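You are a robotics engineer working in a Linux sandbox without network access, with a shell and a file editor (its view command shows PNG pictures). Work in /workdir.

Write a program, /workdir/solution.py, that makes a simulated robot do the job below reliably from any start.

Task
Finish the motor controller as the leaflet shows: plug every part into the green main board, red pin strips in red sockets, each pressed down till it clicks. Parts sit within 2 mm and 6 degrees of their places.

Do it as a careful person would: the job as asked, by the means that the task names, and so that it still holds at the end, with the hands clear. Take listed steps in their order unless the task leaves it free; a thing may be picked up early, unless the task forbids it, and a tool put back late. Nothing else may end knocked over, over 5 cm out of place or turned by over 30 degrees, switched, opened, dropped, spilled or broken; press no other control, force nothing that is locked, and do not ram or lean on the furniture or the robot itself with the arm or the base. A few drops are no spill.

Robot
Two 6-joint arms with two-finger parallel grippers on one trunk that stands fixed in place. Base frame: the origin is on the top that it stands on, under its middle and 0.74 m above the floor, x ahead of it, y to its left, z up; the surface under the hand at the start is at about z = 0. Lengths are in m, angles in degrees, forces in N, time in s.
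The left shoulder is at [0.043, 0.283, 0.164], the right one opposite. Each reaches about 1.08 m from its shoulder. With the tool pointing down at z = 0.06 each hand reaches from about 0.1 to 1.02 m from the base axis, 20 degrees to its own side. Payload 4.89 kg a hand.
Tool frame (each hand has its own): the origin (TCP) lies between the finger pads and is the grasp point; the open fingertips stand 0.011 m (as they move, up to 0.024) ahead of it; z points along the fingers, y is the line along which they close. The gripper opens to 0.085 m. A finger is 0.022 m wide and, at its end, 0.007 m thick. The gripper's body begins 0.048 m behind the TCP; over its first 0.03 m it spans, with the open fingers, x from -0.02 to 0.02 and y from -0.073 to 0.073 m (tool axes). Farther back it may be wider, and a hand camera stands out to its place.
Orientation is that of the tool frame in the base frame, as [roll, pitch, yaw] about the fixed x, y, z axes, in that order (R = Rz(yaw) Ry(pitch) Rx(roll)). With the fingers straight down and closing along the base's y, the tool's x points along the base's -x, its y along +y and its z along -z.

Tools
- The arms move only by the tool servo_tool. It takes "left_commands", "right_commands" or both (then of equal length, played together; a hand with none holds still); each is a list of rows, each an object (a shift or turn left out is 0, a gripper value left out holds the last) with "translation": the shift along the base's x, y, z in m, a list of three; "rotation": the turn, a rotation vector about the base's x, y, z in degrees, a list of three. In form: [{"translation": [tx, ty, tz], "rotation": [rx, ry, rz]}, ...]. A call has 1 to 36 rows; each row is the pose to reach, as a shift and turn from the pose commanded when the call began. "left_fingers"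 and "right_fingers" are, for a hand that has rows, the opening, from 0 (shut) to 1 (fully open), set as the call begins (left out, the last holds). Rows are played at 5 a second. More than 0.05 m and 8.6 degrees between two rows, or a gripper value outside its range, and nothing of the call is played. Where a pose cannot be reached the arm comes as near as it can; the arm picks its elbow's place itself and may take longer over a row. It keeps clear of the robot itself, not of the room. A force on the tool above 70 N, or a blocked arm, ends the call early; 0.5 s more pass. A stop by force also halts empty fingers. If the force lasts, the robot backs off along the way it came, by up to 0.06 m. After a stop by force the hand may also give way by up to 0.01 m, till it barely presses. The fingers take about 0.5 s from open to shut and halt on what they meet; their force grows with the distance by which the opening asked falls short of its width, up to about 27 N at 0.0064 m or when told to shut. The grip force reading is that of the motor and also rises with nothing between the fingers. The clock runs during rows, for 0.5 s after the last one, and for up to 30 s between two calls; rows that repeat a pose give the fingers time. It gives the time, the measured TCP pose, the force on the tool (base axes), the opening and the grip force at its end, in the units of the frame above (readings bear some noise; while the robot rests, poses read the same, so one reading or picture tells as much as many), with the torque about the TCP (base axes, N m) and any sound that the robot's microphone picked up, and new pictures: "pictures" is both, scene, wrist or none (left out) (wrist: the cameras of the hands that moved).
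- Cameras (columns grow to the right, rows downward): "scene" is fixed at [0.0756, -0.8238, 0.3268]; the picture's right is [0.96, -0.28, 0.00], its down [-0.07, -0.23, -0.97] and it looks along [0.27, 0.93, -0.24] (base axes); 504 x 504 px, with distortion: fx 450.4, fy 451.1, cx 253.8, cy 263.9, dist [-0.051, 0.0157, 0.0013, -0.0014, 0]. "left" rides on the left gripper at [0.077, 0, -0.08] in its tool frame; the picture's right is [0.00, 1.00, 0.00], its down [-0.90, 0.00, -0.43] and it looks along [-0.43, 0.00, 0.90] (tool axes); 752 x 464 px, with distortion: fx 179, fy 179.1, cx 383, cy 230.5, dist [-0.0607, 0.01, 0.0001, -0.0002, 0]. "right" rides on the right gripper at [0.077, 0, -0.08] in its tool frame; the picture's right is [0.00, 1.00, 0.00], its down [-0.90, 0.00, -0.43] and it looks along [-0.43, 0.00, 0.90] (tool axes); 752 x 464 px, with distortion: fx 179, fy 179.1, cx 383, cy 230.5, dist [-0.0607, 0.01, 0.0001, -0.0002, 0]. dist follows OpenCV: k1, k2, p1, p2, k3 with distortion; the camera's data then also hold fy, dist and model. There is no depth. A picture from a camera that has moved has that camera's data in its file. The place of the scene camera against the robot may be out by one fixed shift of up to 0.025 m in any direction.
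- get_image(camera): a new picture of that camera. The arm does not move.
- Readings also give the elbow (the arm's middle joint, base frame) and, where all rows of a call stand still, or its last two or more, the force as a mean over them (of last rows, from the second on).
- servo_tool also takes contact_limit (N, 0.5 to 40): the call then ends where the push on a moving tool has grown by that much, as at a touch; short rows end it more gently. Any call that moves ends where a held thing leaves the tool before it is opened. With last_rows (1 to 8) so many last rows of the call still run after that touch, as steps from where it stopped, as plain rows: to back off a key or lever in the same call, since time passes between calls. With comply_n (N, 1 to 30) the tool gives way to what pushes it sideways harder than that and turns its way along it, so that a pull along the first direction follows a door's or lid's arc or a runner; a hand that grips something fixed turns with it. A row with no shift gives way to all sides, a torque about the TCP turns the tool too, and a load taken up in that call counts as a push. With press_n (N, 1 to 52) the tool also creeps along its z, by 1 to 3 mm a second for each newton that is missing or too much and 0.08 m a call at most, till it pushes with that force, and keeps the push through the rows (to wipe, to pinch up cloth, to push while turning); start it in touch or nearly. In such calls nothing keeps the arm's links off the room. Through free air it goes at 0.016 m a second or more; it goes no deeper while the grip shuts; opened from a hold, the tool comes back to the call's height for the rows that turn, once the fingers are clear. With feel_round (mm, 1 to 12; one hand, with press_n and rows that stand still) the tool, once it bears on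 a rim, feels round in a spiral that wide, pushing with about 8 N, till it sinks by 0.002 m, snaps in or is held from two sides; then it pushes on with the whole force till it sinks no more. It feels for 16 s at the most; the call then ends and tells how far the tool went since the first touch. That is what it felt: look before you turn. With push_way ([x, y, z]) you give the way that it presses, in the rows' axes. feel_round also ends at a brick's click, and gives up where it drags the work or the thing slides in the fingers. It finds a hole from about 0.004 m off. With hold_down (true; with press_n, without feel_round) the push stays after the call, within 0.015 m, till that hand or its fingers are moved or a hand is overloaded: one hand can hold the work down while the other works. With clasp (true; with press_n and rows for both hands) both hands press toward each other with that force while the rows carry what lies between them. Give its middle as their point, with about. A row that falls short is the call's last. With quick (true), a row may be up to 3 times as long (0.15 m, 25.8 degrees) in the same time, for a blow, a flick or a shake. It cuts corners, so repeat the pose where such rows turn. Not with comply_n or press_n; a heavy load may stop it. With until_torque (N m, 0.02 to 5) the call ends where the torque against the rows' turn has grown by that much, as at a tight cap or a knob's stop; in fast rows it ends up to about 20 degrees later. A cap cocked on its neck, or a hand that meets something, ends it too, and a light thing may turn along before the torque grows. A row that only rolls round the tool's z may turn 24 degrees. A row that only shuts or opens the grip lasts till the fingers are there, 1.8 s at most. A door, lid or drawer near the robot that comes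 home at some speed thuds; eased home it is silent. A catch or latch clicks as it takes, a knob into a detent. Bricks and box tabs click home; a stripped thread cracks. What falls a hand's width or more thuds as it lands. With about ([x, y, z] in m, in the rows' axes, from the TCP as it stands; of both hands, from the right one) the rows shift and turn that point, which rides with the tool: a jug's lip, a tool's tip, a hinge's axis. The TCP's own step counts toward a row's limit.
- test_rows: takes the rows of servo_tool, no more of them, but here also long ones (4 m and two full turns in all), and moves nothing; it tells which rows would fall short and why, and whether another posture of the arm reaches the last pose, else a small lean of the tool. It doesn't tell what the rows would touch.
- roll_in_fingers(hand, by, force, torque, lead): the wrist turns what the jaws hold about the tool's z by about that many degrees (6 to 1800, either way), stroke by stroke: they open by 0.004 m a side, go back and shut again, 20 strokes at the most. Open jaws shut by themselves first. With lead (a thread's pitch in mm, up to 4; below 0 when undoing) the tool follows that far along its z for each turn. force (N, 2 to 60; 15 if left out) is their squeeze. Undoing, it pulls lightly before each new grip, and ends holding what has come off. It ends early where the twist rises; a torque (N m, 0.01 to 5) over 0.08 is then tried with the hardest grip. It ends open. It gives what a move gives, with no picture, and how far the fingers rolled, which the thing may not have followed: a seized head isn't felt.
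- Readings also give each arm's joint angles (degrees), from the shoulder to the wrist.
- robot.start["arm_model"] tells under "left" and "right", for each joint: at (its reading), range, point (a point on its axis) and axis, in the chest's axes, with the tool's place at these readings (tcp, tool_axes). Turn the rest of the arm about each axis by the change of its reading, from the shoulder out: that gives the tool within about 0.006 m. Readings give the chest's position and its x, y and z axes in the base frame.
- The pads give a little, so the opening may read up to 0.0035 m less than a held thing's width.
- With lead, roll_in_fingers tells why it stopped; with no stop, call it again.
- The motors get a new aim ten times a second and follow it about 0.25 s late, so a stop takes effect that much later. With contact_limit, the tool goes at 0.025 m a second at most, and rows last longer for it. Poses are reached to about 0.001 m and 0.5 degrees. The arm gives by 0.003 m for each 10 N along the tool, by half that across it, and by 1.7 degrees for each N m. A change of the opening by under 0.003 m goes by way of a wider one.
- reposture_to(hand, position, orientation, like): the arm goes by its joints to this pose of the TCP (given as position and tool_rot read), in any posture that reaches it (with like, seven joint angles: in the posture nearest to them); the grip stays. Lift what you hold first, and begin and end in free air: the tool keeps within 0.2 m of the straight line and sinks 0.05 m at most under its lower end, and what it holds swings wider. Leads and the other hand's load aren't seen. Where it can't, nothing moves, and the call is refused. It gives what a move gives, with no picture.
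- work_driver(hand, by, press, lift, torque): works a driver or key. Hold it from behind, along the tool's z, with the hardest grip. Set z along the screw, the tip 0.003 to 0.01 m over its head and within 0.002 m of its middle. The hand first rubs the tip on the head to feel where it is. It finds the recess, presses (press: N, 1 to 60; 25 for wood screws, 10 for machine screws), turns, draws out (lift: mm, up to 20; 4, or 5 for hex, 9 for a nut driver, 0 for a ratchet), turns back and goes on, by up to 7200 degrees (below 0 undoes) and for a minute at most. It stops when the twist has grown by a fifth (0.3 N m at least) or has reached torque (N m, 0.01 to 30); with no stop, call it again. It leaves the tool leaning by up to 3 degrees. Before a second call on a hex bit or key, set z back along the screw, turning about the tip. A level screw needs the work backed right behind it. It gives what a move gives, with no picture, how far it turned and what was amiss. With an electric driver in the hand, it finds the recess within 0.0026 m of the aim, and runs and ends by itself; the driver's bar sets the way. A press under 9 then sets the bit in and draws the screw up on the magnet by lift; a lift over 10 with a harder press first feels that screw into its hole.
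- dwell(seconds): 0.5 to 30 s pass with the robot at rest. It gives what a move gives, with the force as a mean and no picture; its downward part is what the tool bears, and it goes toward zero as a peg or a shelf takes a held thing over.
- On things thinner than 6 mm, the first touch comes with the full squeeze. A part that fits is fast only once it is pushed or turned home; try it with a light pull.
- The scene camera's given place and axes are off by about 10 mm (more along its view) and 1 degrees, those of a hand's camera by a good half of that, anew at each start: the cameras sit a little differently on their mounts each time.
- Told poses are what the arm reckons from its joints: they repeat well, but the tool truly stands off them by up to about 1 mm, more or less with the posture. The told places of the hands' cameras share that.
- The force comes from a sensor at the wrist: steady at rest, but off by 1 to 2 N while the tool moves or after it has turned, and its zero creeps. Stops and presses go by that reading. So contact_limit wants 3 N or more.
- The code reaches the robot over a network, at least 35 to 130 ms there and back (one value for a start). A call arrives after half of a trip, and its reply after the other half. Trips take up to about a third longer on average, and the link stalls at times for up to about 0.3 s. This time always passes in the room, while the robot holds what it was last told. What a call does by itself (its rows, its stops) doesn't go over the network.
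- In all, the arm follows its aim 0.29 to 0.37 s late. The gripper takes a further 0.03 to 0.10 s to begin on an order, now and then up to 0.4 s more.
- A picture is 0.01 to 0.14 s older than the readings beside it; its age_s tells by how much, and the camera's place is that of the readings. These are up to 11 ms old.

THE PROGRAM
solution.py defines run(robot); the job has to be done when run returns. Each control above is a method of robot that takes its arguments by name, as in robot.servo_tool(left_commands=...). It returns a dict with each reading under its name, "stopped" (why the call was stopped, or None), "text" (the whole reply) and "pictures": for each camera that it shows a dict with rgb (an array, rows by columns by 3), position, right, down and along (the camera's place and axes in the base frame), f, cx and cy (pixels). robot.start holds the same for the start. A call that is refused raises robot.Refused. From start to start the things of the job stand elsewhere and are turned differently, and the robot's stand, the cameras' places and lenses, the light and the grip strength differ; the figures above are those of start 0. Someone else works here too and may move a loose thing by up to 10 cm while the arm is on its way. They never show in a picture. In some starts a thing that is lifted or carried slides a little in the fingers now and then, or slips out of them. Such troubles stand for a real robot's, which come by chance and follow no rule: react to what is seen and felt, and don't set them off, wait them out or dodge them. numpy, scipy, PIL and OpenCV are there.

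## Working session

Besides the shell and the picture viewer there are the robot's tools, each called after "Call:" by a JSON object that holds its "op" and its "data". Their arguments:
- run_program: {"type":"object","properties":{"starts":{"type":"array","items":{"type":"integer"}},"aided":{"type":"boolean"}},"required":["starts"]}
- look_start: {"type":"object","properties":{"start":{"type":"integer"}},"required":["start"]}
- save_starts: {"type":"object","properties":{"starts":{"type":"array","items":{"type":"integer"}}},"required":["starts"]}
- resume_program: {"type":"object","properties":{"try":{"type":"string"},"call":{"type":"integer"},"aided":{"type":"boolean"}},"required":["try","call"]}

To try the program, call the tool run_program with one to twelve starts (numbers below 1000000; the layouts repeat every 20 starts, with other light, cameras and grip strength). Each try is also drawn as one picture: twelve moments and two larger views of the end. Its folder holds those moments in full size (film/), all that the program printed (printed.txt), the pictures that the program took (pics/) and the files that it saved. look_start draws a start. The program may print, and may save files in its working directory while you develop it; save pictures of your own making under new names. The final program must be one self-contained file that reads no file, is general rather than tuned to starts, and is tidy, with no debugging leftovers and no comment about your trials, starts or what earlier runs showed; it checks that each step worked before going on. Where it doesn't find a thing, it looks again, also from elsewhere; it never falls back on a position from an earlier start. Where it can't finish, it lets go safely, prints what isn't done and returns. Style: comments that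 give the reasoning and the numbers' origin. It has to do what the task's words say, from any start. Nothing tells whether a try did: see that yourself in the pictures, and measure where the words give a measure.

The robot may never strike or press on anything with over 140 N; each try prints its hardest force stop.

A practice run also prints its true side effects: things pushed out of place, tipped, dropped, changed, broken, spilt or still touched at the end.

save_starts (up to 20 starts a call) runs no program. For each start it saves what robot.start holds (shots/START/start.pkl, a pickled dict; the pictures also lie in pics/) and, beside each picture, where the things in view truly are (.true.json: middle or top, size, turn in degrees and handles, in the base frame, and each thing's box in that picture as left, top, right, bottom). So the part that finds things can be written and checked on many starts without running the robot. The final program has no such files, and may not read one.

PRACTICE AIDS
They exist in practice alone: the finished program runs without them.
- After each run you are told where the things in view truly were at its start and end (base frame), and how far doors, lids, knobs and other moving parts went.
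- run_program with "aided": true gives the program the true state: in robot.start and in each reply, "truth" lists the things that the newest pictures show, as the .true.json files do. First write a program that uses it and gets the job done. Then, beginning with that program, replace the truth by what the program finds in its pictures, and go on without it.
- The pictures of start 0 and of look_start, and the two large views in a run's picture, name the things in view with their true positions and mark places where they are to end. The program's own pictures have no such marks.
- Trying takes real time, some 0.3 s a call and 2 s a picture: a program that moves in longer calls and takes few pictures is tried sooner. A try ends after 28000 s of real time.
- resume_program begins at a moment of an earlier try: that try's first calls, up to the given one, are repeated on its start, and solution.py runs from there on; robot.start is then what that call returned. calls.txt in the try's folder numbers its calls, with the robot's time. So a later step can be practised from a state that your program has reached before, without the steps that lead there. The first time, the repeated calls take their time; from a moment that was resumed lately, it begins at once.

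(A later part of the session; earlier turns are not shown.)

```bash
cd /workdir; cat src/40_arms.py src/45_grasps.py 
```

```text
# ------------------------------------------------------------------ arms

ROW_SHIFT, ROW_TURN, ROW_COUNT = 48, 7.8, 36     # just within servo_tool's limits
FULL_OPENING = 85
WRIST = 242              # from the TCP back to the last two joints
CARRY = 68               # a seated relay, the tallest thing on the mat, ends 10 mm lower
TOUCH = 4                # N, safely above the force sensor's drift in motion
GIVE = 0.36              # mm that the arm yields to each newton
CAMERA = shift(77, 0, -80) @ turn(y=-25.5) @ turn(z=90)      # its told pose in the tool frame


class Trouble(Exception):
    """A step didn't work out; whoever catches this looks again and starts anew."""


@dataclass
class Load:
    """A part in a hand."""
    kind: Kind
    pose: np.ndarray         # in the tool frame
    width: float             # the opening with which it was gripped
    inspected: bool = False


class Arm:
    def __init__(self, side, start):
        self.side, self.sign = side, 1 if side == "left" else -1
        self.shoulder = np.add(start["chest position"], start["arm_model"][side]["point"][0]) * 1000
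        self.rest = tool_down(480, 380 * self.sign, 440)     # high above all that the other arm does
        self.camera, self.load = Camera(), None
        self.blind = False       # whether its pictures are too washed out to be of use
        self.read(start)
        self.aim = self.pose     # the commanded pose, to which rows refer

    def read(self, reply):
        axes = Rotation.from_euler("xyz", reply[self.side + "_tool_rot"], degrees=True).as_matrix()
        self.pose = pose(np.array(reply[self.side + "_position"]) * 1000, axes)
        self.opening = float(np.clip(reply[self.side + "_opening"] * 1000, 0, FULL_OPENING))
        self.force = np.array(reply[self.side + "_force"])

    def bearing(self, T):
        """Which way the arm points; its wrist lies 127 mm beside its plane."""
        x, y, _ = T[:3, 3] - WRIST * T[:3, 2] - self.shoulder
        return np.degrees(np.arctan2(y, x) + self.sign * np.arcsin(min(1, 127 / np.hypot(x, y))))

    def reaches(self, T, spare):
        """Whether the arm can take this pose in its usual posture, clear of itself and the table, with so many mm to spare."""
        sideways = turn(z=self.bearing(T))[:3, 1]
        link = np.cross(T[:3, 2], sideways)      # along the 100 mm between the first two wrist joints
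        if np.linalg.norm(link) < 0.5:           # near the pose in which two wrist axes line up
            return False
        link /= np.linalg.norm(link)
        wrist = T[:3, 3] - WRIST * T[:3, 2]
        joint = wrist - 100 * link
        stretch = np.linalg.norm(np.cross(joint - self.shoulder, sideways))
        return (160 + spare < stretch < 795 - spare and span(wrist, self.shoulder) > 232 + spare and joint[2] > 105 + spare
                and T[:3, 0] @ link < np.cos(np.radians(7 + spare / 2)))     # the last joint lacks 10 degrees of a full turn

    def coordinates(self, T):
        """Place, tilt and yaw, the yaw within the half turn to either side that the last joint allows."""
        tilted = turn(*swing(-UP, T[:3, 2]))
        x, y, _ = np.cross(T[:3, 2], turn(z=self.bearing(T))[:3, 1]) @ tilted[:3, :3]
        middle = np.degrees(np.arctan2(y, x))
        return np.r_[T[:3, 3], swing(-UP, T[:3, 2])[:2], middle + wrap(heading(inv(tilted) @ T @ DOWN) - middle)]

    def raised(self, T):
        """The pose, lifted till hand and load pass over everything on the mat."""
        foot = min(hand_shape(30).foot(T), self.load.kind.shape.foot(T @ self.load.pose) if self.load else np.inf)
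        return shift(z=max(0, CARRY - foot)) @ T

    def path(self, way):
        """One pose for each row on the way from the first of these poses through the others."""
        marks = [self.coordinates(T) for T in way]
        out = []
        for a, b in zip(marks, marks[1:]):
            def between(share):
                q = a + share * (b - a)
                return shift(*q[:3]) @ turn(*q[3:5]) @ turn(z=q[5]) @ DOWN

            eighths = [between(share) for share in np.linspace(0, 1, 9)]
            rows = 8 * np.max([np.divide(apart(A, B), (ROW_SHIFT, ROW_TURN)) for A, B in zip(eighths, eighths[1:])])
            out += map(between, np.linspace(0, 1, int(rows) + 2)[1:])
        return out

    def rows(self, poses):
        return {self.side + "_commands": [
            dict(translation=((T - self.aim)[:3, 3] / 1000).tolist(), rotation=turn_between(self.aim, T).tolist())
            for T in poses]}


class Rig:
    """Both arms, and the calls that move them."""

    def __init__(self, robot):
        self.robot = robot
        self.arms = [Arm(side, robot.start) for side in ("left", "right")]
        self.clicked = False     # whether a click was heard since this was last reset
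        self.popped = False      # the same for the pop with which a part comes loose
        self.last_held = None    # where a hand last had a part

    def other(self, arm):
        return self.arms[arm is self.arms[0]]

    def looker(self, y):
        """The arm that looks at things on this side: the near one, unless its camera is of no use."""
        near = self.arms[int(y < 0)]
        return self.other(near) if near.blind else near

    def play(self, pieces, opening, options):
        """One call. Returns whether it ended early; raises Trouble unless that was asked for or is harmless."""
        call = dict(options)
        for arm, poses in pieces.items():
            call.update(arm.rows(poses))
            if opening is not None:
                call[arm.side + "_fingers"] = float(np.clip(opening / FULL_OPENING, 0, 1))
        try:
            reply = self.robot.servo_tool(**call)
        except self.robot.Refused as refusal:
            raise Trouble(f"a move was refused: {refusal}") from refusal
        text, stopped = reply["text"], bool(reply["stopped"])
        heard = " ".join(line for line in text.splitlines() if line.startswith("heard"))
        self.clicked |= "snap" in heard or "click" in heard
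        self.popped |= "pop" in heard
        for arm in self.arms:
            arm.read(reply)
        for arm, poses in pieces.items():
            # A pose is reached with some scatter, so the reading only trims the commanded pose unless it is far off.
            astray = stopped or np.max(np.divide(apart(poses[-1], arm.pose), (1.2, 0.9))) > 1
            arm.aim = arm.pose if astray else nudged(poses[-1], 0.25 * step_between(poses[-1], arm.pose))
        for arm in filter(lambda arm: arm.load, self.arms):
            self.last_held = arm.pose[:3, 3]
            if arm.opening < 1.5:
                name, arm.load = arm.load.kind.name, None
                raise Trouble(f"the {name} slipped out of the fingers")
        if "out of reach" in text:
            raise Trouble("a pose was out of reach")
        if stopped and not options and "left the tool" not in text:
            raise Trouble(f"the arm was stopped: {reply['stopped']}")
        return stopped

    def move(self, ways, opening=None, **options):
        """Moves each arm through its poses; returns whether one of the options ended the move early."""
        paths = {arm: arm.path([arm.aim, *way]) for arm, way in ways.items()}
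        count = max(map(len, paths.values())) + 1        # the last pose twice, as the arm follows late
        for first in range(0, count, ROW_COUNT):
            pieces = {arm: (path + path[-1:] * count)[first:min(count, first + ROW_COUNT)] for arm, path in paths.items()}
            if self.play(pieces, opening, options):
                # A plain move goes on from where it was interrupted.
                return bool(options) or self.move(
                    {arm: path[np.argmin([sum(apart(T, arm.aim)) for T in path]):] for arm, path in paths.items()}, opening)
        return False

    def go(self, arm, *way, **how):
        return self.move({arm: way}, **how)

    def grip(self, arm, opening):
        self.go(arm, arm.aim, opening=opening)

    def creep(self, arm, goal):
        """Goes straight on till it touches; a stop takes 0.3 s, so rows of 0.8 mm keep the push within some 8 N."""
        steps = np.linspace(arm.aim[:3, 3], goal[:3, 3], min(int(apart(arm.aim, goal)[0] / 0.8) + 2, ROW_COUNT))
        self.play({arm: [placed(goal, place) for place in (*steps[1:], steps[-1])]}, None, dict(contact_limit=TOUCH))

    def press(self, arm, force, **feel):
        """Pushes straight down, and takes the push off again so that the hand won't lunge when it lets go."""
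        before = arm.force[2]
        stopped = self.play({arm: [arm.aim] * 5}, None, dict(press_n=force, push_way=[0, 0, -1], **feel))
        if not stopped:
            arm.aim = shift(z=-GIVE * max(0, arm.force[2] - before)) @ arm.pose
            self.go(arm, arm.pose)

    def look(self, arm):
        picture = self.robot.get_image(camera=arm.side)["pictures"][arm.side]
        return View(picture, arm.camera, [(hand_shape(a.opening), a.pose) for a in self.arms])


# ------------------------------------------------------------------ grasps

ROOMY = 8.0              # mm; more clearance than this is worth no more
HANDOVER = 0.8           # what a change of hands takes off a plan's score
PAD_HALF = 11            # half a finger's width
PLAY = 4.0               # mm between each open finger and a part that is to be taken
LET_GO = 2.0             # the same for a part that has been put down


class Boxes:
    """The solids of some things as turned boxes, without pins and prints."""

    def __init__(self, things):
        rows = [(apply(T, (low + high) / 2), T[:3, :3].T, (high - low) / 2)
                for shape, T in things for _, low, high, _ in shape.solids if (high - low).min() > 1]
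        self.centres, self.axes, self.halves = map(np.array, zip(*rows)) if rows else [np.zeros((0, 3))] * 3

    def clearance(self, shape, T, offsets=np.zeros((1, 3))):
        """The gap (by separating axes) between these boxes and the shape at T, for each offset in T's axes."""
        centres, halves = apply(T, (shape.low + shape.high) / 2), (shape.high - shape.low) / 2
        slack = np.linalg.norm(offsets, axis=1).max() + ROOMY
        i, j = np.nonzero(np.linalg.norm(centres[:, None] - self.centres, axis=-1) - slack
                          < np.add.outer(np.linalg.norm(halves, axis=1), np.linalg.norm(self.halves, axis=1)))
        if not len(i):
            return np.full(len(offsets), ROOMY)
        theirs = self.axes[j] @ T[:3, :3]
        own = np.broadcast_to(np.eye(3), theirs.shape)
        axes = np.hstack([own, theirs, np.cross(own[:, :, None], theirs[:, None]).reshape(-1, 9, 3) + 1e-9])
        axes /= np.linalg.norm(axes, axis=-1, keepdims=True)
        extent = np.abs(axes) @ halves[i, :, None] + np.abs(axes @ theirs.transpose(0, 2, 1)) @ self.halves[j, :, None]
        between = axes @ ((centres[i] - self.centres[j]) @ T[:3, :3])[..., None]
        near = (np.abs(between) - extent).max((1, 2)) < slack
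        return (np.abs(between[near] + axes[near] @ offsets.T) - extent[near]).max(1).min(0, initial=ROOMY)


def room_score(gap):
    """Scores add up like logarithms of chances. Hands are placed to about a mm, so gaps count from there."""
    return np.where(gap > 0.3, -1.5 * np.exp(-np.abs(gap) / 0.8) + 0.03 * (gap - ROOMY), -np.inf)


@dataclass(eq=False)
class Grasp:
    """All grips on one handle with one attitude of the hand, which differ by an offset in the tool's axes."""
    frame: np.ndarray        # the tool in the part's frame
    width: float
    offsets: np.ndarray
    scores: np.ndarray

    def gaps(self, boxes, part, play):
        """The room that the boxes leave to each grip on the part at that pose."""
        return boxes.clearance(hand_shape(self.width, play), part @ self.frame, self.offsets)


def grasp_on(kind, number, yaw, pitch):
    _, low, high, is_round = kind.handles[number]
    axis = 1 if is_round else 1 - yaw // 90 % 2
    size = high - low
    frame = shift(*(low + high) / 2) @ turn(z=yaw) @ turn(y=pitch) @ DOWN @ shift(z=-tip_depth(size[axis]))

    # A grip is the better the more of the handle's face the pads cover, less their last 2.5 mm, which ride over an edge.
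    face = np.array([4 if is_round else size[1 - axis], 0, size[2]])
    points = apply(inv(turn(y=pitch) @ DOWN), np.insert(grid(row(12, 1), row(12, 1)), 1, 0, axis=1) * face / 12)
    depth = points[:, 2].max()
    offsets = np.insert(grid(row(25, 1.5), np.arange(3 - depth, depth + 4, 0.5)), 1, 0, axis=1)
    side, tip = PAD_HALF - np.abs(points[:, 0] - offsets[:, :1]), offsets[:, 2:] - points[:, 2]
    covered = np.clip(np.minimum(side, tip - 2), 0, 1).mean(1)
    share = covered * max(1, face[0] * face[2] / 110)
    offsets, share = offsets[share > 0.06], share[share > 0.06]
    scores = np.log(np.minimum(share, 1)) - 0.3 * (offsets[:, 0] / PAD_HALF) ** 2 - 0.01 * offsets[:, 2]
    if abs(pitch) < 50:      # tips that reach down beside the pins would meet the socket, or hide the buzzer's pins
        tips = apply(frame, offsets + (0, 0, tip_depth(size[axis])))[:, 2]
        scores += 0.3 * np.minimum(tips - (3 if is_round else -1), 0)
    grasp = Grasp(frame, size[axis], offsets, scores - kind.unease[axis])
    if number:               # the fingers have to stay clear of the wider handles
        grasp.scores += room_score(grasp.gaps(Boxes([(Shape(kind.handles[:number]), pose())]), pose(), PLAY) - 1.5)
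    elif len(kind.handles) > 1:      # by the narrower one it is pushed home without the fingers meeting the socket
        grasp.scores -= 0.9
    return grasp


@cache
def grasps_of(kind):
    return [grasp_on(kind, number, yaw, pitch) for number, handle in enumerate(kind.handles)
            for yaw in range(0, 360, 30 if handle[3] else 90) for pitch in range(-180, 180, 15)]


@dataclass
class Choice:
    """A grasp for one arm with a score for each of its offsets."""
    arm: Arm
    grasp: Grasp
    scores: np.ndarray
    taker: object = None     # the choice to which the part is then handed

    @property
    def score(self):
        return self.scores.max()

    @property
    def tool(self):
        """The best grip's tool pose in the part's frame."""
        return self.grasp.frame @ shift(*self.grasp.offsets[self.scores.argmax()])


def best(choices):
    return max((choice for choice in choices if np.isfinite(choice.score)), key=lambda choice: choice.score, default=None)


def tilt(T):
    """The tool's angle from straight down."""
    return 180 - lean(T)


def spread_score(giver, taker):
    """Hands meet best at right angles: closer, the wrists are in each other's way; wider, they near the table."""
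    angle = lean(inv(giver) @ taker)
    return -((angle - 90) / 40) ** 2 if 70 < angle < 112 else -np.inf


def with_taker(give, take):
    """The giver's choice, scored with the best grip that each of its offsets leaves to the taker."""
    a, b = (np.flatnonzero(choice.scores > choice.score - 1.6) for choice in (give, take))
    a, b = a[::len(a) // 90 + 1], b[::len(b) // 90 + 1]
    taker = Boxes([(hand_shape(take.grasp.width, PLAY), pose())])
    relative = inv(take.grasp.frame) @ give.grasp.frame
    offsets = give.grasp.offsets[a, None] - take.grasp.offsets[b] @ relative[:3, :3]
    gaps = taker.clearance(hand_shape(give.grasp.width, LET_GO), relative, offsets.reshape(-1, 3))
    pairs = np.full((len(give.scores), len(take.scores)), -np.inf)
    pairs[np.ix_(a, b)] = room_score(gaps.reshape(len(a), -1) - 0.5)
    pairs += give.scores[:, None] + take.scores + spread_score(give.grasp.frame, take.grasp.frame) - HANDOVER
    return Choice(give.arm, give.grasp, pairs.max(1), Choice(take.arm, take.grasp, pairs.max(0), take.taker))
```

```bash
cd /workdir; cat src/50_bench.py src/55_planner.py 
```

```text
# ------------------------------------------------------------------ the bench

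HANDY = (380, 0, 0)      # a place that both arms reach with ease
SLIM = 25                # an opening with which the fingers hide little
BEHIND_LEAFLET = Shape(block("paper", (285, 440), (-200, 0), (167.5, 0)))     # at its foot, grips are judged more finely
SURE = 0.4               # a likeness that prints, shadows and glare don't reach
KEEP_OUT = Shape(block("plate", 170, (0, 250), grid(60, row(2, 840))), block("plate", 140, (0, 700)))


class Bench:
    """What is known of the things on the table, the ways between them, and the looking that keeps it true."""

    def __init__(self, rig):
        self.rig, self.board, self.album = rig, Board(), Album()
        self.mat = self.leaflet = None
        self.walls = Boxes([(KEEP_OUT, pose())])
        self.lumps, self.maybes, self.hints, self.duds = [], [], [], []
        self.surveys = 0

    def things(self, but=None):
        return [(TABLE, self.mat), (MAT, self.mat), (LEAFLET, self.leaflet), (TRUNK, pose()),
                (self.board.shape(), self.board.pose), *((lump.kind.shape, lump.pose) for lump in self.lumps if lump is not but)]

    # ---- ways

    def allows(self, arm, T, spare=8):
        """Whether the arm reaches the pose, clear of the trunk, the other arm's shoulder and the leaflet."""
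        shoulder = self.rig.other(arm).shoulder
        return (arm.reaches(T, spare) and min(span(apply(T, (0, 0, z)), shoulder) for z in (0, -WRIST)) > 275 + spare
                and self.walls.clearance(hand_shape(30), T)[0] > 1 + spare / 4)

    def travel(self, arm, goal, opening=None, alone=True):
        """Up, across and down to a pose; with alone, the other arm first gets out of the way."""
        if alone:
            self.park(self.rig.other(arm))
        start, end = arm.raised(arm.aim), arm.raised(goal)
        hubs = [tool_down(x, y * arm.sign, z) for x, y, z in ((400, 200, 110), (420, 100, 250))]
        for via in ([], *([placed(T, hub[:3, 3]) for T in (start, end)] for hub in hubs), hubs[1:]):
            across = [arm.raised(T) for T in arm.path([start, *via, end])]
            if all(self.allows(arm, T, 0) for T in across[1:-1]):
                return self.rig.go(arm, start, *across, goal, opening=opening)
        raise Trouble("there is no free way for the arm")

    def park(self, arm):
        if apart(arm.aim, arm.rest)[0] > 5:
            self.travel(arm, arm.rest, alone=False)

    def vantage(self, arm, x, y, z):
        """The pose nearest to this place in which the hand may point down."""
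        for dx, dy in sorted(grid(range(-90, 300, 15), range(0, 400, 20)), key=np.linalg.norm):
            if self.allows(arm, T := tool_down(x + dx, y + dy * arm.sign, z)):
                return T
        raise Trouble("there is no place to look from")

    # ---- looking

    def look_left_and_right(self, x, y, z, between):
        rig, views = self.rig, []
        stands = [(rig.looker(side), self.vantage(rig.looker(side), x, y + side * between / 2, z)) for side in (1, -1)]
        if stands[0][0] is not stands[1][0]:
            rig.move({arm: [T] for arm, T in stands}, SLIM)
        for arm, T in stands:
            if apart(arm.aim, T)[0] > 5:
                self.travel(arm, T, SLIM)
            views.append(rig.look(arm))
        return views

    def tour(self, mat):
        """Eight views that cover the mat and the table round it, from other places each time."""
        dx, dy, z = ((0, 0, 140), (-40, 60, 160), (20, -60, 190))[self.surveys % 3]
        self.surveys += 1
        return [view for x, y in ((170, 110), (-60, 110), (-60, -110), (170, -110))
                for view in self.look_left_and_right(mat[0, 3] + x + dx, mat[1, 3] + y + dy, z, 440)]

    def calibrate(self, arm, board):
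        """Learns a camera's mount from the board, seen with the hand turned and leaning; returns the board's pose."""
        views = []
        for yaw, roll, aside in ((-110, 0, 0), (-60, 22, 50), (-20, 0, -70), (20, -22, 50), (70, 0, 0)):
            T = arm.raised(shift(*board[:3, 3]) @ turn(x=roll * arm.sign) @ turn(z=yaw * arm.sign) @ tool_down(45, aside, 60))
            if self.allows(arm, T):
                self.travel(arm, T)
                views.append(balance_brightness(self.rig.look(arm)))
        found = calibrate(arm.camera, views, self.board)
        if found is None:
            raise Trouble("the main board wasn't found")
        return found

    def learn(self, attempt):
        """Finds board, mat and leaflet. The first look is from high up, as the leaflet's place isn't known yet."""
        whites = [(self.rig.look(arm).rgb.min(-1) > 245).mean() for arm in self.rig.arms]
        for arm, white in zip(self.rig.arms, whites):
            arm.blind = white > max(0.4 - 0.1 * attempt, min(whites))
        views = list(map(balance_brightness, self.look_left_and_right(450 - 40 * attempt, 0, 250, 560 - 50 * attempt)))
        board = self.board.search(views)
        lookers = [arm for arm in self.rig.arms if not arm.blind]
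        for arm in lookers:
            self.board.pose = board = self.calibrate(arm, board)
            self.park(arm)
        views = self.tour(search_mat(views))
        self.follow_mat(views)
        for arm in lookers:
            balance_colours(arm.camera, views, self.things())
        self.take_stock(views)

    def follow_mat(self, views):
        """Finds the mat, where it was if it is still there, and the leaflet behind it."""
        found = None if self.mat is None else fit_mat(views, self.mat)
        found = fit_mat(views, search_mat(views)) if found is None else found
        if found is None:
            raise Trouble("the mat wasn't found")
        self.mat, self.leaflet = found, find_leaflet(views, found)
        self.walls = Boxes([(KEEP_OUT, pose()), (BEHIND_LEAFLET, self.leaflet)])

    def in_front(self, place):
        """Whether a place on the table is in front of the leaflet or beside its foot, and off the robot's own feet."""
        _, across, ahead = apply(inv(self.leaflet), place)
        return ahead > (-45 if abs(across) > LEAFLET.size[1] / 2 else 0) and all(
            span(place, arm.shoulder) > 125 for arm in self.rig.arms)

    def take_stock(self, views):
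        self.lumps, self.maybes = [], []
        things = self.things()
        self.hints = self.album.hints((Sight(view, things) for view in views), self.in_front)

    def survey(self):
        """Forgets the loose parts and looks at the whole table anew."""
        for arm in self.rig.arms:
            self.park(arm)
        views = self.tour(self.mat)
        self.follow_mat(views)
        if not self.follow_board(views):
            self.look_at_board()
        self.take_stock(views)

    def follow_board(self, views):
        """The board lies loose: finds it where it was, or else wherever it has got to. Returns whether it did."""
        for lost in (False, True):
            guess = self.board.search(views) if lost else self.board.pose
            for view in sorted(views, key=lambda view: span(view.pose[:3, 3], guess[:3, 3]))[:2]:
                found = self.board.fit(view, guess)
                if found is not None:
                    self.board.pose = found
                    return True
        return False

    def look_at_board(self, arm=None, aside=0):
        """A clear view of the whole board."""
        x, y, _ = self.board.pose[:3, 3] + (0, aside, 0)
        arm = arm or self.rig.looker(y)
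        for dy, z in ((0, 110), (60, 140), (-60, 200)):
            self.travel(arm, self.vantage(arm, x + 60, y + dy * arm.sign, z))
            view = self.rig.look(arm)
            if self.follow_board([view]):
                return view
        raise Trouble("the main board isn't in sight")

    def examine(self, place, wanted):
        """Looks closely at what lies at a place, or near enough to be in the fingers' way. Glare spoils one view of three at most."""
        def near(other):
            return span(other, place) < 55 and self.in_front(other)

        self.hints = [hint for hint in self.hints if span(hint.place, place) > 12]
        self.duds.append(place)
        arm = self.rig.looker(place[1])
        views = []
        for dy in (70, 0, -70):
            self.travel(arm, self.vantage(arm, place[0] + 15 + 25 * (self.surveys % 2), place[1] + dy * arm.sign, 92), SLIM)
            views.append(self.rig.look(arm))
        self.lumps = [lump for lump in self.lumps if not near(lump.place)]
        sights = [Sight(view, self.things()) for view in views]
        hints = self.album.hints(sights, near)
        aims = sorted((hint for hint in hints if span(hint.place, place) < 25), key=lambda hint: -hint.promise(wanted))[:2]
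        for hint in aims + [hint for hint in hints if hint not in aims and hint.odds.max() > 0.25][:3]:
            if not self.explained(hint.place):
                lump = self.album.identify(sights, hint.place, self.things(), wanted)
                if not self.explained(lump.place) and not self.is_seated(lump):
                    (self.lumps if lump.likeness > SURE else self.maybes).append(lump)
        self.hints = [hint for hint in self.hints if not self.explained(hint.place)]
        self.duds = [dud for dud in self.duds if not self.explained(dud)]

    def forget(self, lump):
        self.lumps, self.maybes = ([other for other in lumps if other is not lump] for lumps in (self.lumps, self.maybes))

    def explained(self, place):
        """Whether a known loose part is at the place."""
        return any(span(place, lump.place) < lump.kind.shape.size.max() / 2 + 1 for lump in self.lumps)

    def is_seated(self, lump):
        """Whether what was taken for a loose part is one that is plugged in already."""
        return any((np.abs(apply(inv(self.board.seat(site)), lump.place) - site.kind.shape.middle) < site.kind.shape.size / 2 - 2).all()
                   for site in self.board.sites if site.filled)

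    def find(self, kind, last_seen=None):
        """A loose part of this kind: the likeliest places first, then from new views, with more patience and less doubt."""
        def promise(hint):
            nearness = 1 if last_seen is None else 1 + 4 * np.exp(-span(hint.place, last_seen) / 80)
            return hint.promise(kind) * nearness * 0.1 ** sum(span(hint.place, dud) < 12 for dud in self.duds)

        for patience, enough in ((4, 0.3), (6, 0.2), (9, 0.1)):
            for _ in range(patience):
                if self.hints and all(lump.kind is not kind for lump in self.lumps):
                    self.examine(max(self.hints, key=promise).place, kind)
            found = [lump for lump in self.lumps + self.maybes if lump.kind is kind and lump.likeness > enough]
            if found:
                return max(found, key=lambda lump: lump.likeness)
            self.survey()
        raise Trouble("it is nowhere to be seen")

    def room_at(self, places, but=None):
        """How far each place is, seen from above, from holders, board and loose parts."""
        boxes = Boxes([(holder, self.mat) for holder in HOLDERS] + self.things(but)[4:])
        outside = np.abs(np.einsum("bij,pbj->pbi", boxes.axes, (places[:, None] - boxes.centres) * (1, 1, 0))) - boxes.halves
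        above = boxes.centres[:, 2] + boxes.halves[:, 2] > places[:, 2:] + 2
        return np.where(above, np.linalg.norm(np.maximum(outside, 0), axis=2), np.inf).min(1)

    def foothold(self, arm):
        """Where the other hand, shut and leaning away, can hold down what lies under this one."""
        other, hand, things = self.rig.other(arm), hand_shape(0), self.things()
        level = ground_height(things, arm.aim[:3, 3])
        boxes = Boxes([*things, (hand_shape(arm.opening), arm.aim)])
        for x, y in sorted(grid(row(15, 15), range(45, 200, 15)), key=np.linalg.norm):
            place = arm.aim[:3, 3] + (x, y * other.sign, 0)
            T = shift(*place) @ turn(x=-40 * other.sign) @ DOWN @ shift(z=-tip_depth(0))
            T = shift(z=level + 4 - hand.foot(T)) @ T
            if abs(ground_height(things, place) - level) < 1 and boxes.clearance(hand, T)[0] > 3 and self.allows(other, T):
                return T
        raise Trouble("it is stuck, and there is no room to hold down what it sticks in")

    def clear_places(self):
        """Places on the mat between the arms, those with the most room round them first."""
        places = apply(self.mat, np.insert(grid(row(21, 25), row(10, 25)), 2, MAT_TOP, axis=1))
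        return places[np.argsort(np.linalg.norm(places - HANDY, axis=1) / 5 - np.minimum(self.room_at(places), 50))]




# ------------------------------------------------------------------ planning

HOVER = 30               # how far before a grip the hand takes its last look
MAX_TILT = 52            # beyond this the forearm nears the table


class Planner:
    """Chooses the grips, with a change of hands or two if need be, that bring a part to one socket."""

    def __init__(self, bench, site):
        self.bench, self.site = bench, site
        self.tried = Counter()

    def all_choices(self):
        return [Choice(arm, grasp, grasp.scores - 0.4 * self.tried[arm, grasp])
                for arm in self.bench.rig.arms for grasp in grasps_of(self.site.kind)]

    def judged(self, choices, part, things, play, care):
        """The choices that suit the part at this pose, rescored; care is how much an upright hand matters."""
        (table, mat), (mat_shape, _), *others = things
        ground = Boxes([(Shape(table.solids, mat_shape.solids[:1]), mat)])
        around = Boxes([(Shape(mat_shape.solids[1:]), mat), *others])
        for choice in choices:
            arm, grasp = choice.arm, choice.grasp
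            if tilt(part @ grasp.frame) > MAX_TILT:
                continue
            # The fingertips may touch the ground; a flat fuse is caught in no other way.
            room = room_score(grasp.gaps(around, part, play)) + np.where(grasp.gaps(ground, part, play) > -1, 0, -np.inf)
            choice = Choice(arm, grasp, choice.scores + room)
            T = part @ choice.tool
            if np.isfinite(choice.score) and self.bench.allows(arm, T) and self.bench.allows(arm, T @ shift(z=-HOVER)):
                grazing = max(0, tilt(T @ turn(y=-36)) - 45)       # the camera sees the fingertips 36 degrees off the tool's z
                abroad = max(0, -arm.sign * T[1, 3] - 50)
                choice.scores -= care * ((tilt(T) / 45) ** 2 + (grazing / 25) ** 2) + (abroad / 250) ** 2 + 0.4 * arm.blind
                yield choice

    def at_socket(self, choices, short=3):
        """The choices with which the part goes into its socket but for so many mm, which a push can make up."""
        kind, board = self.site.kind, self.bench.board
        if kind.hides_yaw:                               # the other hand's camera has to look at it
            choices = [choice for choice in choices if not self.bench.rig.other(choice.arm).blind]
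        if kind.hides_yaw and not kind.reversible:       # the pads mustn't cover the side that tells its yaw
            choices = [choice for choice in choices if abs(choice.grasp.frame[0, 1]) > 0.9]
        seat = board.seat(self.site) @ shift(z=short)
        choices = list(self.judged(choices, seat, self.bench.things(self.lump), LET_GO, 0.9))
        for choice in choices:                           # from over its middle the camera sees most of the board
            choice.scores -= span((seat @ choice.tool @ CAMERA)[:3, 3], board.pose[:3, 3]) / 400
        return choices

    def handed(self, givers, takers):
        """Each giver with the best of the few most promising takers that it can meet."""
        def can_meet(give, take):
            a, b = give.grasp.frame, take.grasp.frame
            askew = 0.3 < abs(a[:3, 1] @ b[:3, 1]) < 0.95    # four fingers fit on a part only crosswise or side by side
            return take.arm is not give.arm and spread_score(a, b) > -1 and not askew

        takers = sorted(takers, key=lambda choice: -choice.score)
        for give in givers:
            fitting = (take for take in takers if can_meet(give, take))
            if choice := best(with_taker(give, take) for take in itertools.islice(fitting, 6)):
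                yield choice

    def plan(self, choices):
        """The best of these ways to hold the part, with the changes of hands that follow it."""
        plans = self.at_socket(choices, 3 if self.lump else 4.5)
        choices = sorted(choices, key=lambda choice: -choice.score)
        takers = None
        for enough in (1.3, 5):      # one more change of hands is weighed only if the plans so far lose more than this
            if not choices or plans and best(plans).score > choices[0].score - enough:
                break
            takers = self.at_socket(self.all_choices()) if takers is None else list(self.handed(self.all_choices(), takers))
            plans += itertools.islice(self.handed(choices, takers), 14)
        return best(plans)

    def for_lump(self, lump):
        self.lump = lump
        picks = list(self.judged(self.all_choices(), lump.pose, self.bench.things(lump), PLAY, 0.5))
        return self.plan(picks) or best(picks)       # at worst it is only carried to where there is more room

    def for_load(self, arm):
        """What to do with the part in this hand; a reversible one is reckoned the way round that suits best."""
        load, self.lump = arm.load, None
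        poses = [load.pose, load.pose @ turn(z=180)][:1 + load.kind.reversible]
        choice = self.plan([Choice(arm, Grasp(inv(T), load.width, np.zeros((1, 3)), np.zeros(1)), np.zeros(1)) for T in poses])
        if not choice:
            raise Trouble("it can't be brought to its socket as it is held")
        load.pose = inv(choice.tool)
        return choice

    def shove(self, lump):
        """For a part that can't be gripped: arm, start and end of a push with shut fingers toward more room."""
        bench, shape, hand = self.bench, lump.kind.shape, hand_shape(0)
        around, part = Boxes(bench.things(lump)[1:]), Boxes([(shape, lump.pose)])
        foot = np.r_[lump.place[:2], shape.foot(lump.pose)]
        stands = np.array(list(itertools.product(range(-42, -8, 3), row(9, 3), (1, 3.5, 6, 9.5))))      # behind, aside, up
        options = []
        for number in range(24):
            frame = shift(*foot) @ turn(z=heading(bench.board.pose if foot[2] > 12 else bench.mat) + 15 * number)
            slides = np.outer(np.arange(0, 42, 3), frame[:3, 0])
            gaps = around.clearance(shape, shift(z=2) @ lump.pose, slides @ lump.pose[:3, :3])
            slides = slides[:max(2, np.cumprod(gaps > min(gaps[0], 0) - 1).sum())]
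            gains = np.minimum(bench.room_at(foot + slides, lump), 30) - np.linalg.norm(foot + slides - HANDY, axis=1) / 4
            slide = slides[1 + gains[1:].argmax()]
            for arm, yaw in itertools.product(bench.rig.arms, range(0, 360, 90)):
                tool = frame @ tool_down(0, 0, tip_depth(0), yaw)
                if not bench.allows(arm, tool):
                    continue
                ahead = frame[:3, 0] @ tool[:3, :3]
                offsets = stands @ (inv(tool) @ frame)[:3, :3].T
                before = part.clearance(hand, tool, offsets)
                meets = part.clearance(hand, tool, offsets + 7 * ahead) < -1.5
                room = np.min([around.clearance(hand, tool, offsets + step * ahead)
                               for step in np.linspace(0, np.linalg.norm(slide) + 3, 4)] + [before - 1], axis=0)
                scores = np.where(meets, room_score(room), -np.inf) - np.abs(stands[:, 1:]).sum(1) / 10
                start = tool @ shift(*offsets[scores.argmax()])
                if np.isfinite(scores.max()) and bench.allows(arm, start):
                    score = scores.max() + gains[1:].max() / 8 - self.tried[number] - apart(tool, DOWN)[1] / 500
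                    options.append((score, number, arm, start, shift(*slide + 3 * frame[:3, 0]) @ start))
        if not options:
            raise Trouble("there is no room to grip it or to push it free")
        _, number, *push = max(options, key=lambda option: option[0])
        self.tried[number] += 1
        return push

    def meeting(self, tools):
        """A pose of the part in which the two hands stand in a V, low over a clear place of the mat."""
        left, right = (tools[arm][:3, 2] for arm in self.bench.rig.arms)
        y, z = (v / np.linalg.norm(v) for v in (right - left, -right - left))
        upright = pose(axes=[np.cross(y, z), y, z]) @ shift(*-self.site.kind.shape.middle)
        for place, yaw in itertools.product(self.bench.clear_places()[:60], (0, 20, -20)):
            part = shift(*place) @ turn(z=yaw) @ upright
            part = shift(z=max((arm.raised(part @ tool) - part @ tool)[2, 3] for arm, tool in tools.items())) @ part
            if all(self.bench.allows(arm, part @ tool @ shift(z=-back)) for arm, tool in tools.items() for back in (0, 100)):
                return part
        raise Trouble("there is no place for the hands to meet")
```

```bash
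cd /workdir; cat src/60_job.py 
```

```text
# ------------------------------------------------------------------ the job

PUSH = 30                # N, enough for the stiffest socket
NUDGE = 13               # N, enough for most, and too little to shift a part in the fingers
AIMS = ((0, 0), (0, 0), (0, 1.6), (0, -1.6), (1.6, 0), (-1.6, 0))      # feeling round finds holes from 1.5 mm off
ATTEMPTS = 12            # at one socket before going on to the next
ROUNDS = 3               # over all sockets that aren't done
SETBACKS = (Trouble, ValueError, cv2.error)      # the last two come of fits to pictures that show nothing of use


class Job:
    def __init__(self, robot):
        self.rig = Rig(robot)
        self.bench = Bench(self.rig)
        self.board = self.bench.board
        self.upset = False       # whether something went wrong since the table was last looked over

    # ---- taking hold

    def close_on(self, choice, kind, part):
        """Goes the last bit to a grip, shuts the fingers and makes sure by their opening that they have the part."""
        arm, goal = choice.arm, part @ choice.tool
        touched = self.rig.go(arm, goal @ shift(z=2 - HOVER), goal, contact_limit=TOUCH + 1)
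        if apart(goal, arm.pose)[0] > 2.5:
            raise Trouble("the fingers met something on their way to it")
        if not touched and hand_shape(choice.grasp.width).foot(goal) < ground_height(self.bench.things(), part[:3, 3]) + 0.8:
            self.rig.creep(arm, shift(z=-2) @ goal)      # tips that aren't right down ride over a flat part
        self.rig.grip(arm, 0)
        if abs(arm.opening - choice.grasp.width) > 2.2:
            raise Trouble("the fingers didn't get it as planned")
        # The pads centre and square the part; along them it stays where it was.
        x, _, z = (inv(arm.pose) @ goal)[:3, 3]
        arm.load = Load(kind, shift(x, 0, z) @ inv(choice.tool), arm.opening)

    def confirm(self, arm, lump):
        """The part's pose as the hand that is about to take it sees it."""
        if arm.blind:
            return lump.pose
        view, kind = self.rig.look(arm), lump.kind
        seen, likeness = locate(view, kind, lump.pose, self.bench.things(lump), pose(), (3, 3, 2, 0.3, 0.3, 4))
        moved = drift(view, kind, lump.pose, seen, UP)
        if likeness < lump.likeness - 0.7 or np.linalg.norm(moved) > 5:
            raise Trouble("it no longer lies where it was")
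        return placed(seen, lump.place + moved) @ shift(*-kind.shape.middle)

    def shove(self, arm, start, end):
        self.bench.travel(arm, shift(z=HOVER) @ start, 0)
        if not self.rig.go(arm, start, contact_limit=TOUCH):
            self.rig.creep(arm, end)

    def pick(self, planner, lump):
        """Lifts a loose part; returns the arm that has it."""
        choice = planner.for_lump(lump)
        if not choice:
            self.shove(*planner.shove(lump))
            raise Trouble("there was no room to grip it, so it was pushed aside")
        arm = choice.arm
        planner.tried[arm, choice.grasp] += 1
        self.bench.travel(arm, lump.pose @ choice.tool @ shift(z=-HOVER), choice.grasp.width + 2 * PLAY)
        self.close_on(choice, lump.kind, self.confirm(arm, lump))
        self.lift(arm)
        self.bench.forget(lump)
        self.rig.go(arm, shift(z=10) @ arm.aim, arm.raised(arm.aim))
        return arm

    def lift(self, arm):
        """Raises the held part a little, and feels whether anything hangs on it."""
        unloaded = min(arm.force[2], 0)              # more than 0 is a push on the ground
        self.rig.go(arm, shift(z=3) @ arm.aim)
        if unloaded - arm.force[2] > TOUCH + 1:      # no part weighs more than 0.2 N
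            self.pull_out(arm, unloaded)

    def pull_out(self, arm, unloaded):
        """Draws out a part that sticks, while the other hand keeps the mat or the board from coming along."""
        rig, other = self.rig, self.rig.other(arm)
        load, arm.load = arm.load, None              # should this fail, the part is let go where it is
        foothold = self.bench.foothold(arm)
        self.bench.travel(other, foothold, 0, alone=False)
        rig.creep(other, shift(z=-16) @ foothold)
        rig.play({other: [other.aim] * 3}, None, dict(press_n=20, push_way=[0, 0, -1], hold_down=True))
        for _ in range(8):
            rig.go(arm, shift(z=1.5) @ arm.aim)
        stuck = unloaded - arm.force[2] > TOUCH + 1
        if stuck:
            rig.go(arm, shift(z=-12) @ arm.aim)
        else:
            arm.load = load
        rig.go(other, shift(z=HOVER) @ other.pose)
        self.bench.park(other)
        if stuck:
            raise Trouble("it is stuck")

    def hand_over(self, planner, give):
        giver, take, load = give.arm, give.taker, give.arm.load
        part = planner.meeting({giver: give.tool, take.arm: take.tool})
        planner.tried[take.arm, take.grasp] += 1
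        self.bench.travel(giver, part @ give.tool)
        self.bench.travel(take.arm, part @ take.tool @ shift(z=-100), take.grasp.width + 2 * PLAY, alone=False)
        self.rig.go(take.arm, part @ take.tool @ shift(z=-HOVER))
        view = self.rig.look(take.arm)
        part = giver.pose @ load.pose
        seen, likeness = locate(view, load.kind, part, self.bench.things(), giver.pose, (2, 2, 2, 0.5, 3, 0.5), SHADE)
        if likeness > 0.2 and not take.arm.blind:
            part = shift(*drift(view, load.kind, part, seen, (part - view.pose)[:3, 3])) @ part
        self.close_on(take, load.kind, part)
        take.arm.load.inspected = load.inspected
        self.let_go(giver, 100)
        self.bench.park(giver)
        return take.arm

    def let_go(self, arm, back):
        arm.load = None
        self.rig.grip(arm, arm.opening + 2 * LET_GO)
        self.rig.go(arm, arm.aim @ shift(z=-8), arm.aim @ shift(z=-20), arm.aim @ shift(z=-back))

    def inspect(self, arm):
        """Shows the part to the other hand's camera, side on from 48 mm, to read its yaw off pins or wire holes."""
        looker, load = self.rig.other(arm), arm.load
        closing = heading(inv(load.pose) @ turn(z=90))
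        lens = (CAMERA @ looker.camera.mount)[:3, 3]
        for place in self.bench.clear_places()[:100]:
            middle = shift(*place[:2], 175)
            eye = middle @ turn(x=45 * arm.sign) @ turn(z=-90 * arm.sign) @ DOWN
            way = [eye @ shift(-130, 0, -40), eye @ shift(2, 0, -48) @ shift(*-lens)]     # fingers under the part
            # The gap between the fingers faces the camera, give or take 36 degrees.
            tools = min(([middle @ turn(x=-45 * arm.sign) @ turn(z=half + yaw - closing) @ inv(load.pose) for yaw in row(5, 18)]
                         for half in (0, 180)), key=lambda pair: sum(tilt(T) + 99 * (not self.bench.allows(arm, T)) for T in pair))
            if all(self.bench.allows(looker, T) for T in way) and all(self.bench.allows(arm, T) for T in tools):
                break
        else:
            raise Trouble("there is no place to look at it")
        self.bench.travel(arm, tools[0])
        self.bench.travel(looker, way[0], 0, alone=False)
        self.rig.go(looker, way[1])
        for _ in range(3):       # it may turn in the fingers meanwhile
            shows = []           # each view with the part's supposed pose
            for tool in tools:
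                self.rig.go(arm, tool)
                shows.append((self.rig.look(looker), arm.pose @ load.pose))
            self.rig.go(arm, arm.aim @ load.pose @ shift(z=2 * PIN) @ inv(load.pose))
            fix, steady = read_pins(shows, self.rig.look(looker)) if load.kind.reversible else (read_holes(shows), True)
            if steady:
                break
            tools.reverse()
        self.rig.go(looker, way[0])
        load.inspected = fix is not None
        # A buzzer that shows no pins below has them on its other end.
        load.pose = load.pose @ fix if load.inspected else twins(load.kind, load.pose)[-1]

    # ---- plugging in

    def plug(self, arm, site):
        """Sets the pins in the socket, presses and lets go."""
        load, rig, aim = arm.load, self.rig, AIMS[0]

        def above(height):
            return self.board.seat(site) @ shift(*aim, height) @ inv(load.pose)

        def to_go():
            return (arm.pose - above(0))[2, 3]

        def hover(height):
            if span(above(height)[:3, 3], arm.aim[:3, 3]) > 5:
                self.bench.travel(arm, above(height))
            else:
                rig.go(arm, above(height))

        def sight(height):
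            if arm.blind:
                return self.bench.look_at_board()
            hover(height)
            if not self.bench.follow_board([rig.look(arm).masked((load.kind.shape, arm.pose @ load.pose))]):
                self.bench.look_at_board(arm)        # a leaning hand may hide most of the board

        rig.clicked = False
        sight(40)
        hemmed_in = Boxes(self.bench.things()).clearance(hand_shape(load.width), above(-1))[0] < 0
        must_click = load.kind.tippy and not hemmed_in
        for number, aim in enumerate(AIMS):
            sight(PIN + 8)
            hover(PIN + 4)
            if abs(arm.opening - load.width) > 2.2:
                raise Trouble("it has shifted in the fingers")
            rig.creep(arm, above(-1))
            touch, reach = to_go(), 4 if number else 2.5
            if not rig.clicked:      # after an early touch the pins stand on the socket, beside their holes
                rig.press(arm, NUDGE, **(dict(feel_round=reach) if touch > 3.5 else {}))
            beside = span(arm.pose[:3, 3], above(0)[:3, 3]) > reach + 0.7     # they slid off the socket's outer edge
            sunk = to_go() < max(3.5, touch - 2.5) and not beside
            if rig.clicked or sunk and not must_click:
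                return self.let_go(arm, 45)
            self.lift(arm)
            rig.go(arm, shift(z=max(0, PIN + 4 - to_go())) @ arm.aim)
        raise Trouble("its pins didn't find the socket")

    def seen_in(self, site, view):
        """The part fitted to a view of its socket, either way round: its likeness, and how far it is off and turned."""
        kind, seat, fits = site.kind, self.board.seat(site), []
        around = [*self.bench.things()[:2], (self.board.shape(without=site), self.board.pose)]
        for yaw, doubt in ((0, 0), (180, 0.03))[:2 - kind.reversible]:      # the relay's print alone makes up 0.1
            guess = seat @ turn(z=yaw)
            seen, likeness = locate(view, kind, guess, around, guess, (2, 2, 2, 1, 1, 4))
            fits.append((likeness - doubt, np.linalg.norm(drift(view, kind, guess, seen, UP)), abs(heading(inv(seat) @ seen))))
        return max(fits)

    def stands_in(self, site, view, slack):
        likeness, off, turned = self.seen_in(site, view)
        return off < slack and turned < 90 and likeness > -0.8       # over an empty socket it is below -0.9

    def check_seat(self, site, slack):
        """A socket centres its part; one whose pins went down beside it may click too, but stands farther off.

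        Glare can fake that, so in doubt it looks from other places, and the clearest view decides.
        """
        verdicts = []
        for aside in (0, 80, -80):
            likeness, off, turned = self.seen_in(site, self.bench.look_at_board(aside=aside))
            verdicts.append((likeness, off < slack and turned < 5))
            if max(verdicts)[1]:
                return
        self.rig.clicked = False
        raise Trouble("it sits badly and is taken out again")

    def push_home(self, site):
        """Presses a part that stands in its socket down with shut fingers, which also levels it, and feels its height."""
        shape, rig = site.kind.shape, self.rig
        top = shape.high[(np.abs(shape.low + shape.high)[:, :2] < 10).all(1), 2].max()
        seat = self.board.seat(site)
        tools = [(arm, tool_down(*seat[:2, 3], SOCKET_TOP + top + tip_depth(0), heading(seat) + yaw))
                 for arm in rig.arms for yaw in range(0, 360, 90)]
        arm, tool = min(tools, key=lambda pair: (not self.bench.allows(*pair), sum(apart(pair[0].aim, pair[1]))))
        self.bench.travel(arm, shift(z=HOVER) @ tool, 0)
        rig.go(arm, shift(z=PIN + 2) @ tool, contact_limit=TOUCH + 1)
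        rig.creep(arm, shift(z=-4.5) @ tool)
        if not -3 < (arm.pose - tool)[2, 3] < PIN + 2:
            rig.clicked = False
            raise Trouble("it isn't in its socket")
        rig.press(arm, PUSH)
        if not rig.clicked or (arm.pose - tool)[2, 3] > 2:
            raise Trouble("it doesn't click down into its socket")
        rig.go(arm, shift(z=HOVER) @ tool)

    def set_down(self, arm):
        """Lays the held part on a clear place of the mat."""
        shape = arm.load.kind.shape
        for place in self.bench.clear_places():
            T = shift(*place - apply(arm.aim @ arm.load.pose, shape.middle)) @ arm.aim
            T = shift(z=MAT_TOP + 0.5 - min(shape.foot(T @ arm.load.pose), hand_shape(arm.opening, LET_GO).foot(T))) @ T
            if self.bench.allows(arm, T):
                self.bench.travel(arm, shift(z=15) @ T)
                self.rig.go(arm, T, contact_limit=TOUCH)
                return self.let_go(arm, HOVER)
        raise Trouble("there is no place to lay it down")

    def clear(self, arm):
        if arm.load:
            self.set_down(arm)
        elif apart(arm.aim, arm.rest)[0] > 5:
            self.let_go(arm, HOVER)
        self.bench.park(arm)

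    def recover(self):
        """Ends with both hands empty and out of the way."""
        arms = sorted(self.rig.arms, key=lambda arm: (arm.load is not None, -arm.aim[2, 3]))
        for arm in arms:
            try:
                self.clear(arm)
            except Trouble:      # it may be hemmed in by the other arm: it gives way, and has its turn again below
                with suppress(Trouble):
                    self.rig.go(arm, shift(z=40) @ arm.aim, shift(0, 60 * arm.sign, 70) @ arm.aim)
        for arm in arms:
            self.clear(arm)

    def bring(self, planner, lump):
        """Takes a loose part to the socket, through as many hands and looks as it needs."""
        arm = self.pick(planner, lump)
        for _ in range(6):
            choice = planner.for_load(arm)
            if choice.taker:
                arm = self.hand_over(planner, choice)
            elif lump.kind.hides_yaw and not arm.load.inspected:
                self.inspect(arm)
            else:
                return self.plug(arm, planner.site)
        raise Trouble("no grip on it suits the socket")

    def fill(self, site):
        """Works on one socket till its part is felt to be home; after each setback it takes stock anew."""
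        planner, rig, pushed = Planner(self.bench, site), self.rig, False
        rig.clicked, rig.last_held = site.filled, None
        for attempt in range(ATTEMPTS):
            try:
                if self.upset:
                    self.recover()
                    self.bench.survey()
                    self.upset = False
                if not rig.clicked:
                    if pushed:
                        self.bench.examine(self.board.seat(site)[:3, 3], site.kind)
                    lump = self.bench.find(site.kind, rig.last_held)
                    if pushed or not lump.enters(self.board.seat(site)):
                        self.bring(planner, lump)
                        if not rig.clicked and not self.stands_in(site, self.bench.look_at_board(), 3.5):
                            raise Trouble("it doesn't stand right in its socket")
                    self.bench.forget(lump)
                pushed = site.filled = True
                self.push_home(site)
                self.check_seat(site, site.kind.slack + 0.6 * attempt / ATTEMPTS)
                site.done = True
                return
            except SETBACKS as trouble:
                print(f"{site.kind.name}: {trouble}")
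                site.filled, self.upset = rig.clicked, True

    def get_ready(self):
        for attempt in range(4):
            try:
                self.bench.learn(attempt)
                return True
            except SETBACKS as trouble:
                print(f"first look: {trouble}")
        return False

    def check_board(self):
        """Looks whether every part is still in its socket; those in doubt, or all after a pop, are pressed again."""
        try:
            self.recover()
            view = self.bench.look_at_board()
            for site in self.board.sites:
                site.done = site.done and not self.rig.popped and self.stands_in(site, view, 2)
            self.rig.popped = False
        except SETBACKS as trouble:
            print(f"last look: {trouble}")
            self.upset = True

    def run(self):
        sites = self.board.sites
        for number in range(ROUNDS if self.get_ready() else 0):
            if number:
                self.check_board()
            if all(site.done for site in sites):
                break
            for site in sites:
                if not site.done:
                    self.fill(site)
        for _ in range(3):
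            try:
                self.recover()
                break
            except SETBACKS as trouble:
                print(f"clearing the hands: {trouble}")
        missing = [site.kind.name for site in sites if not site.done]
        print("Not plugged in: " + ", ".join(missing) if missing else "All parts are plugged in.")


def run(robot):
    Job(robot).run()
```

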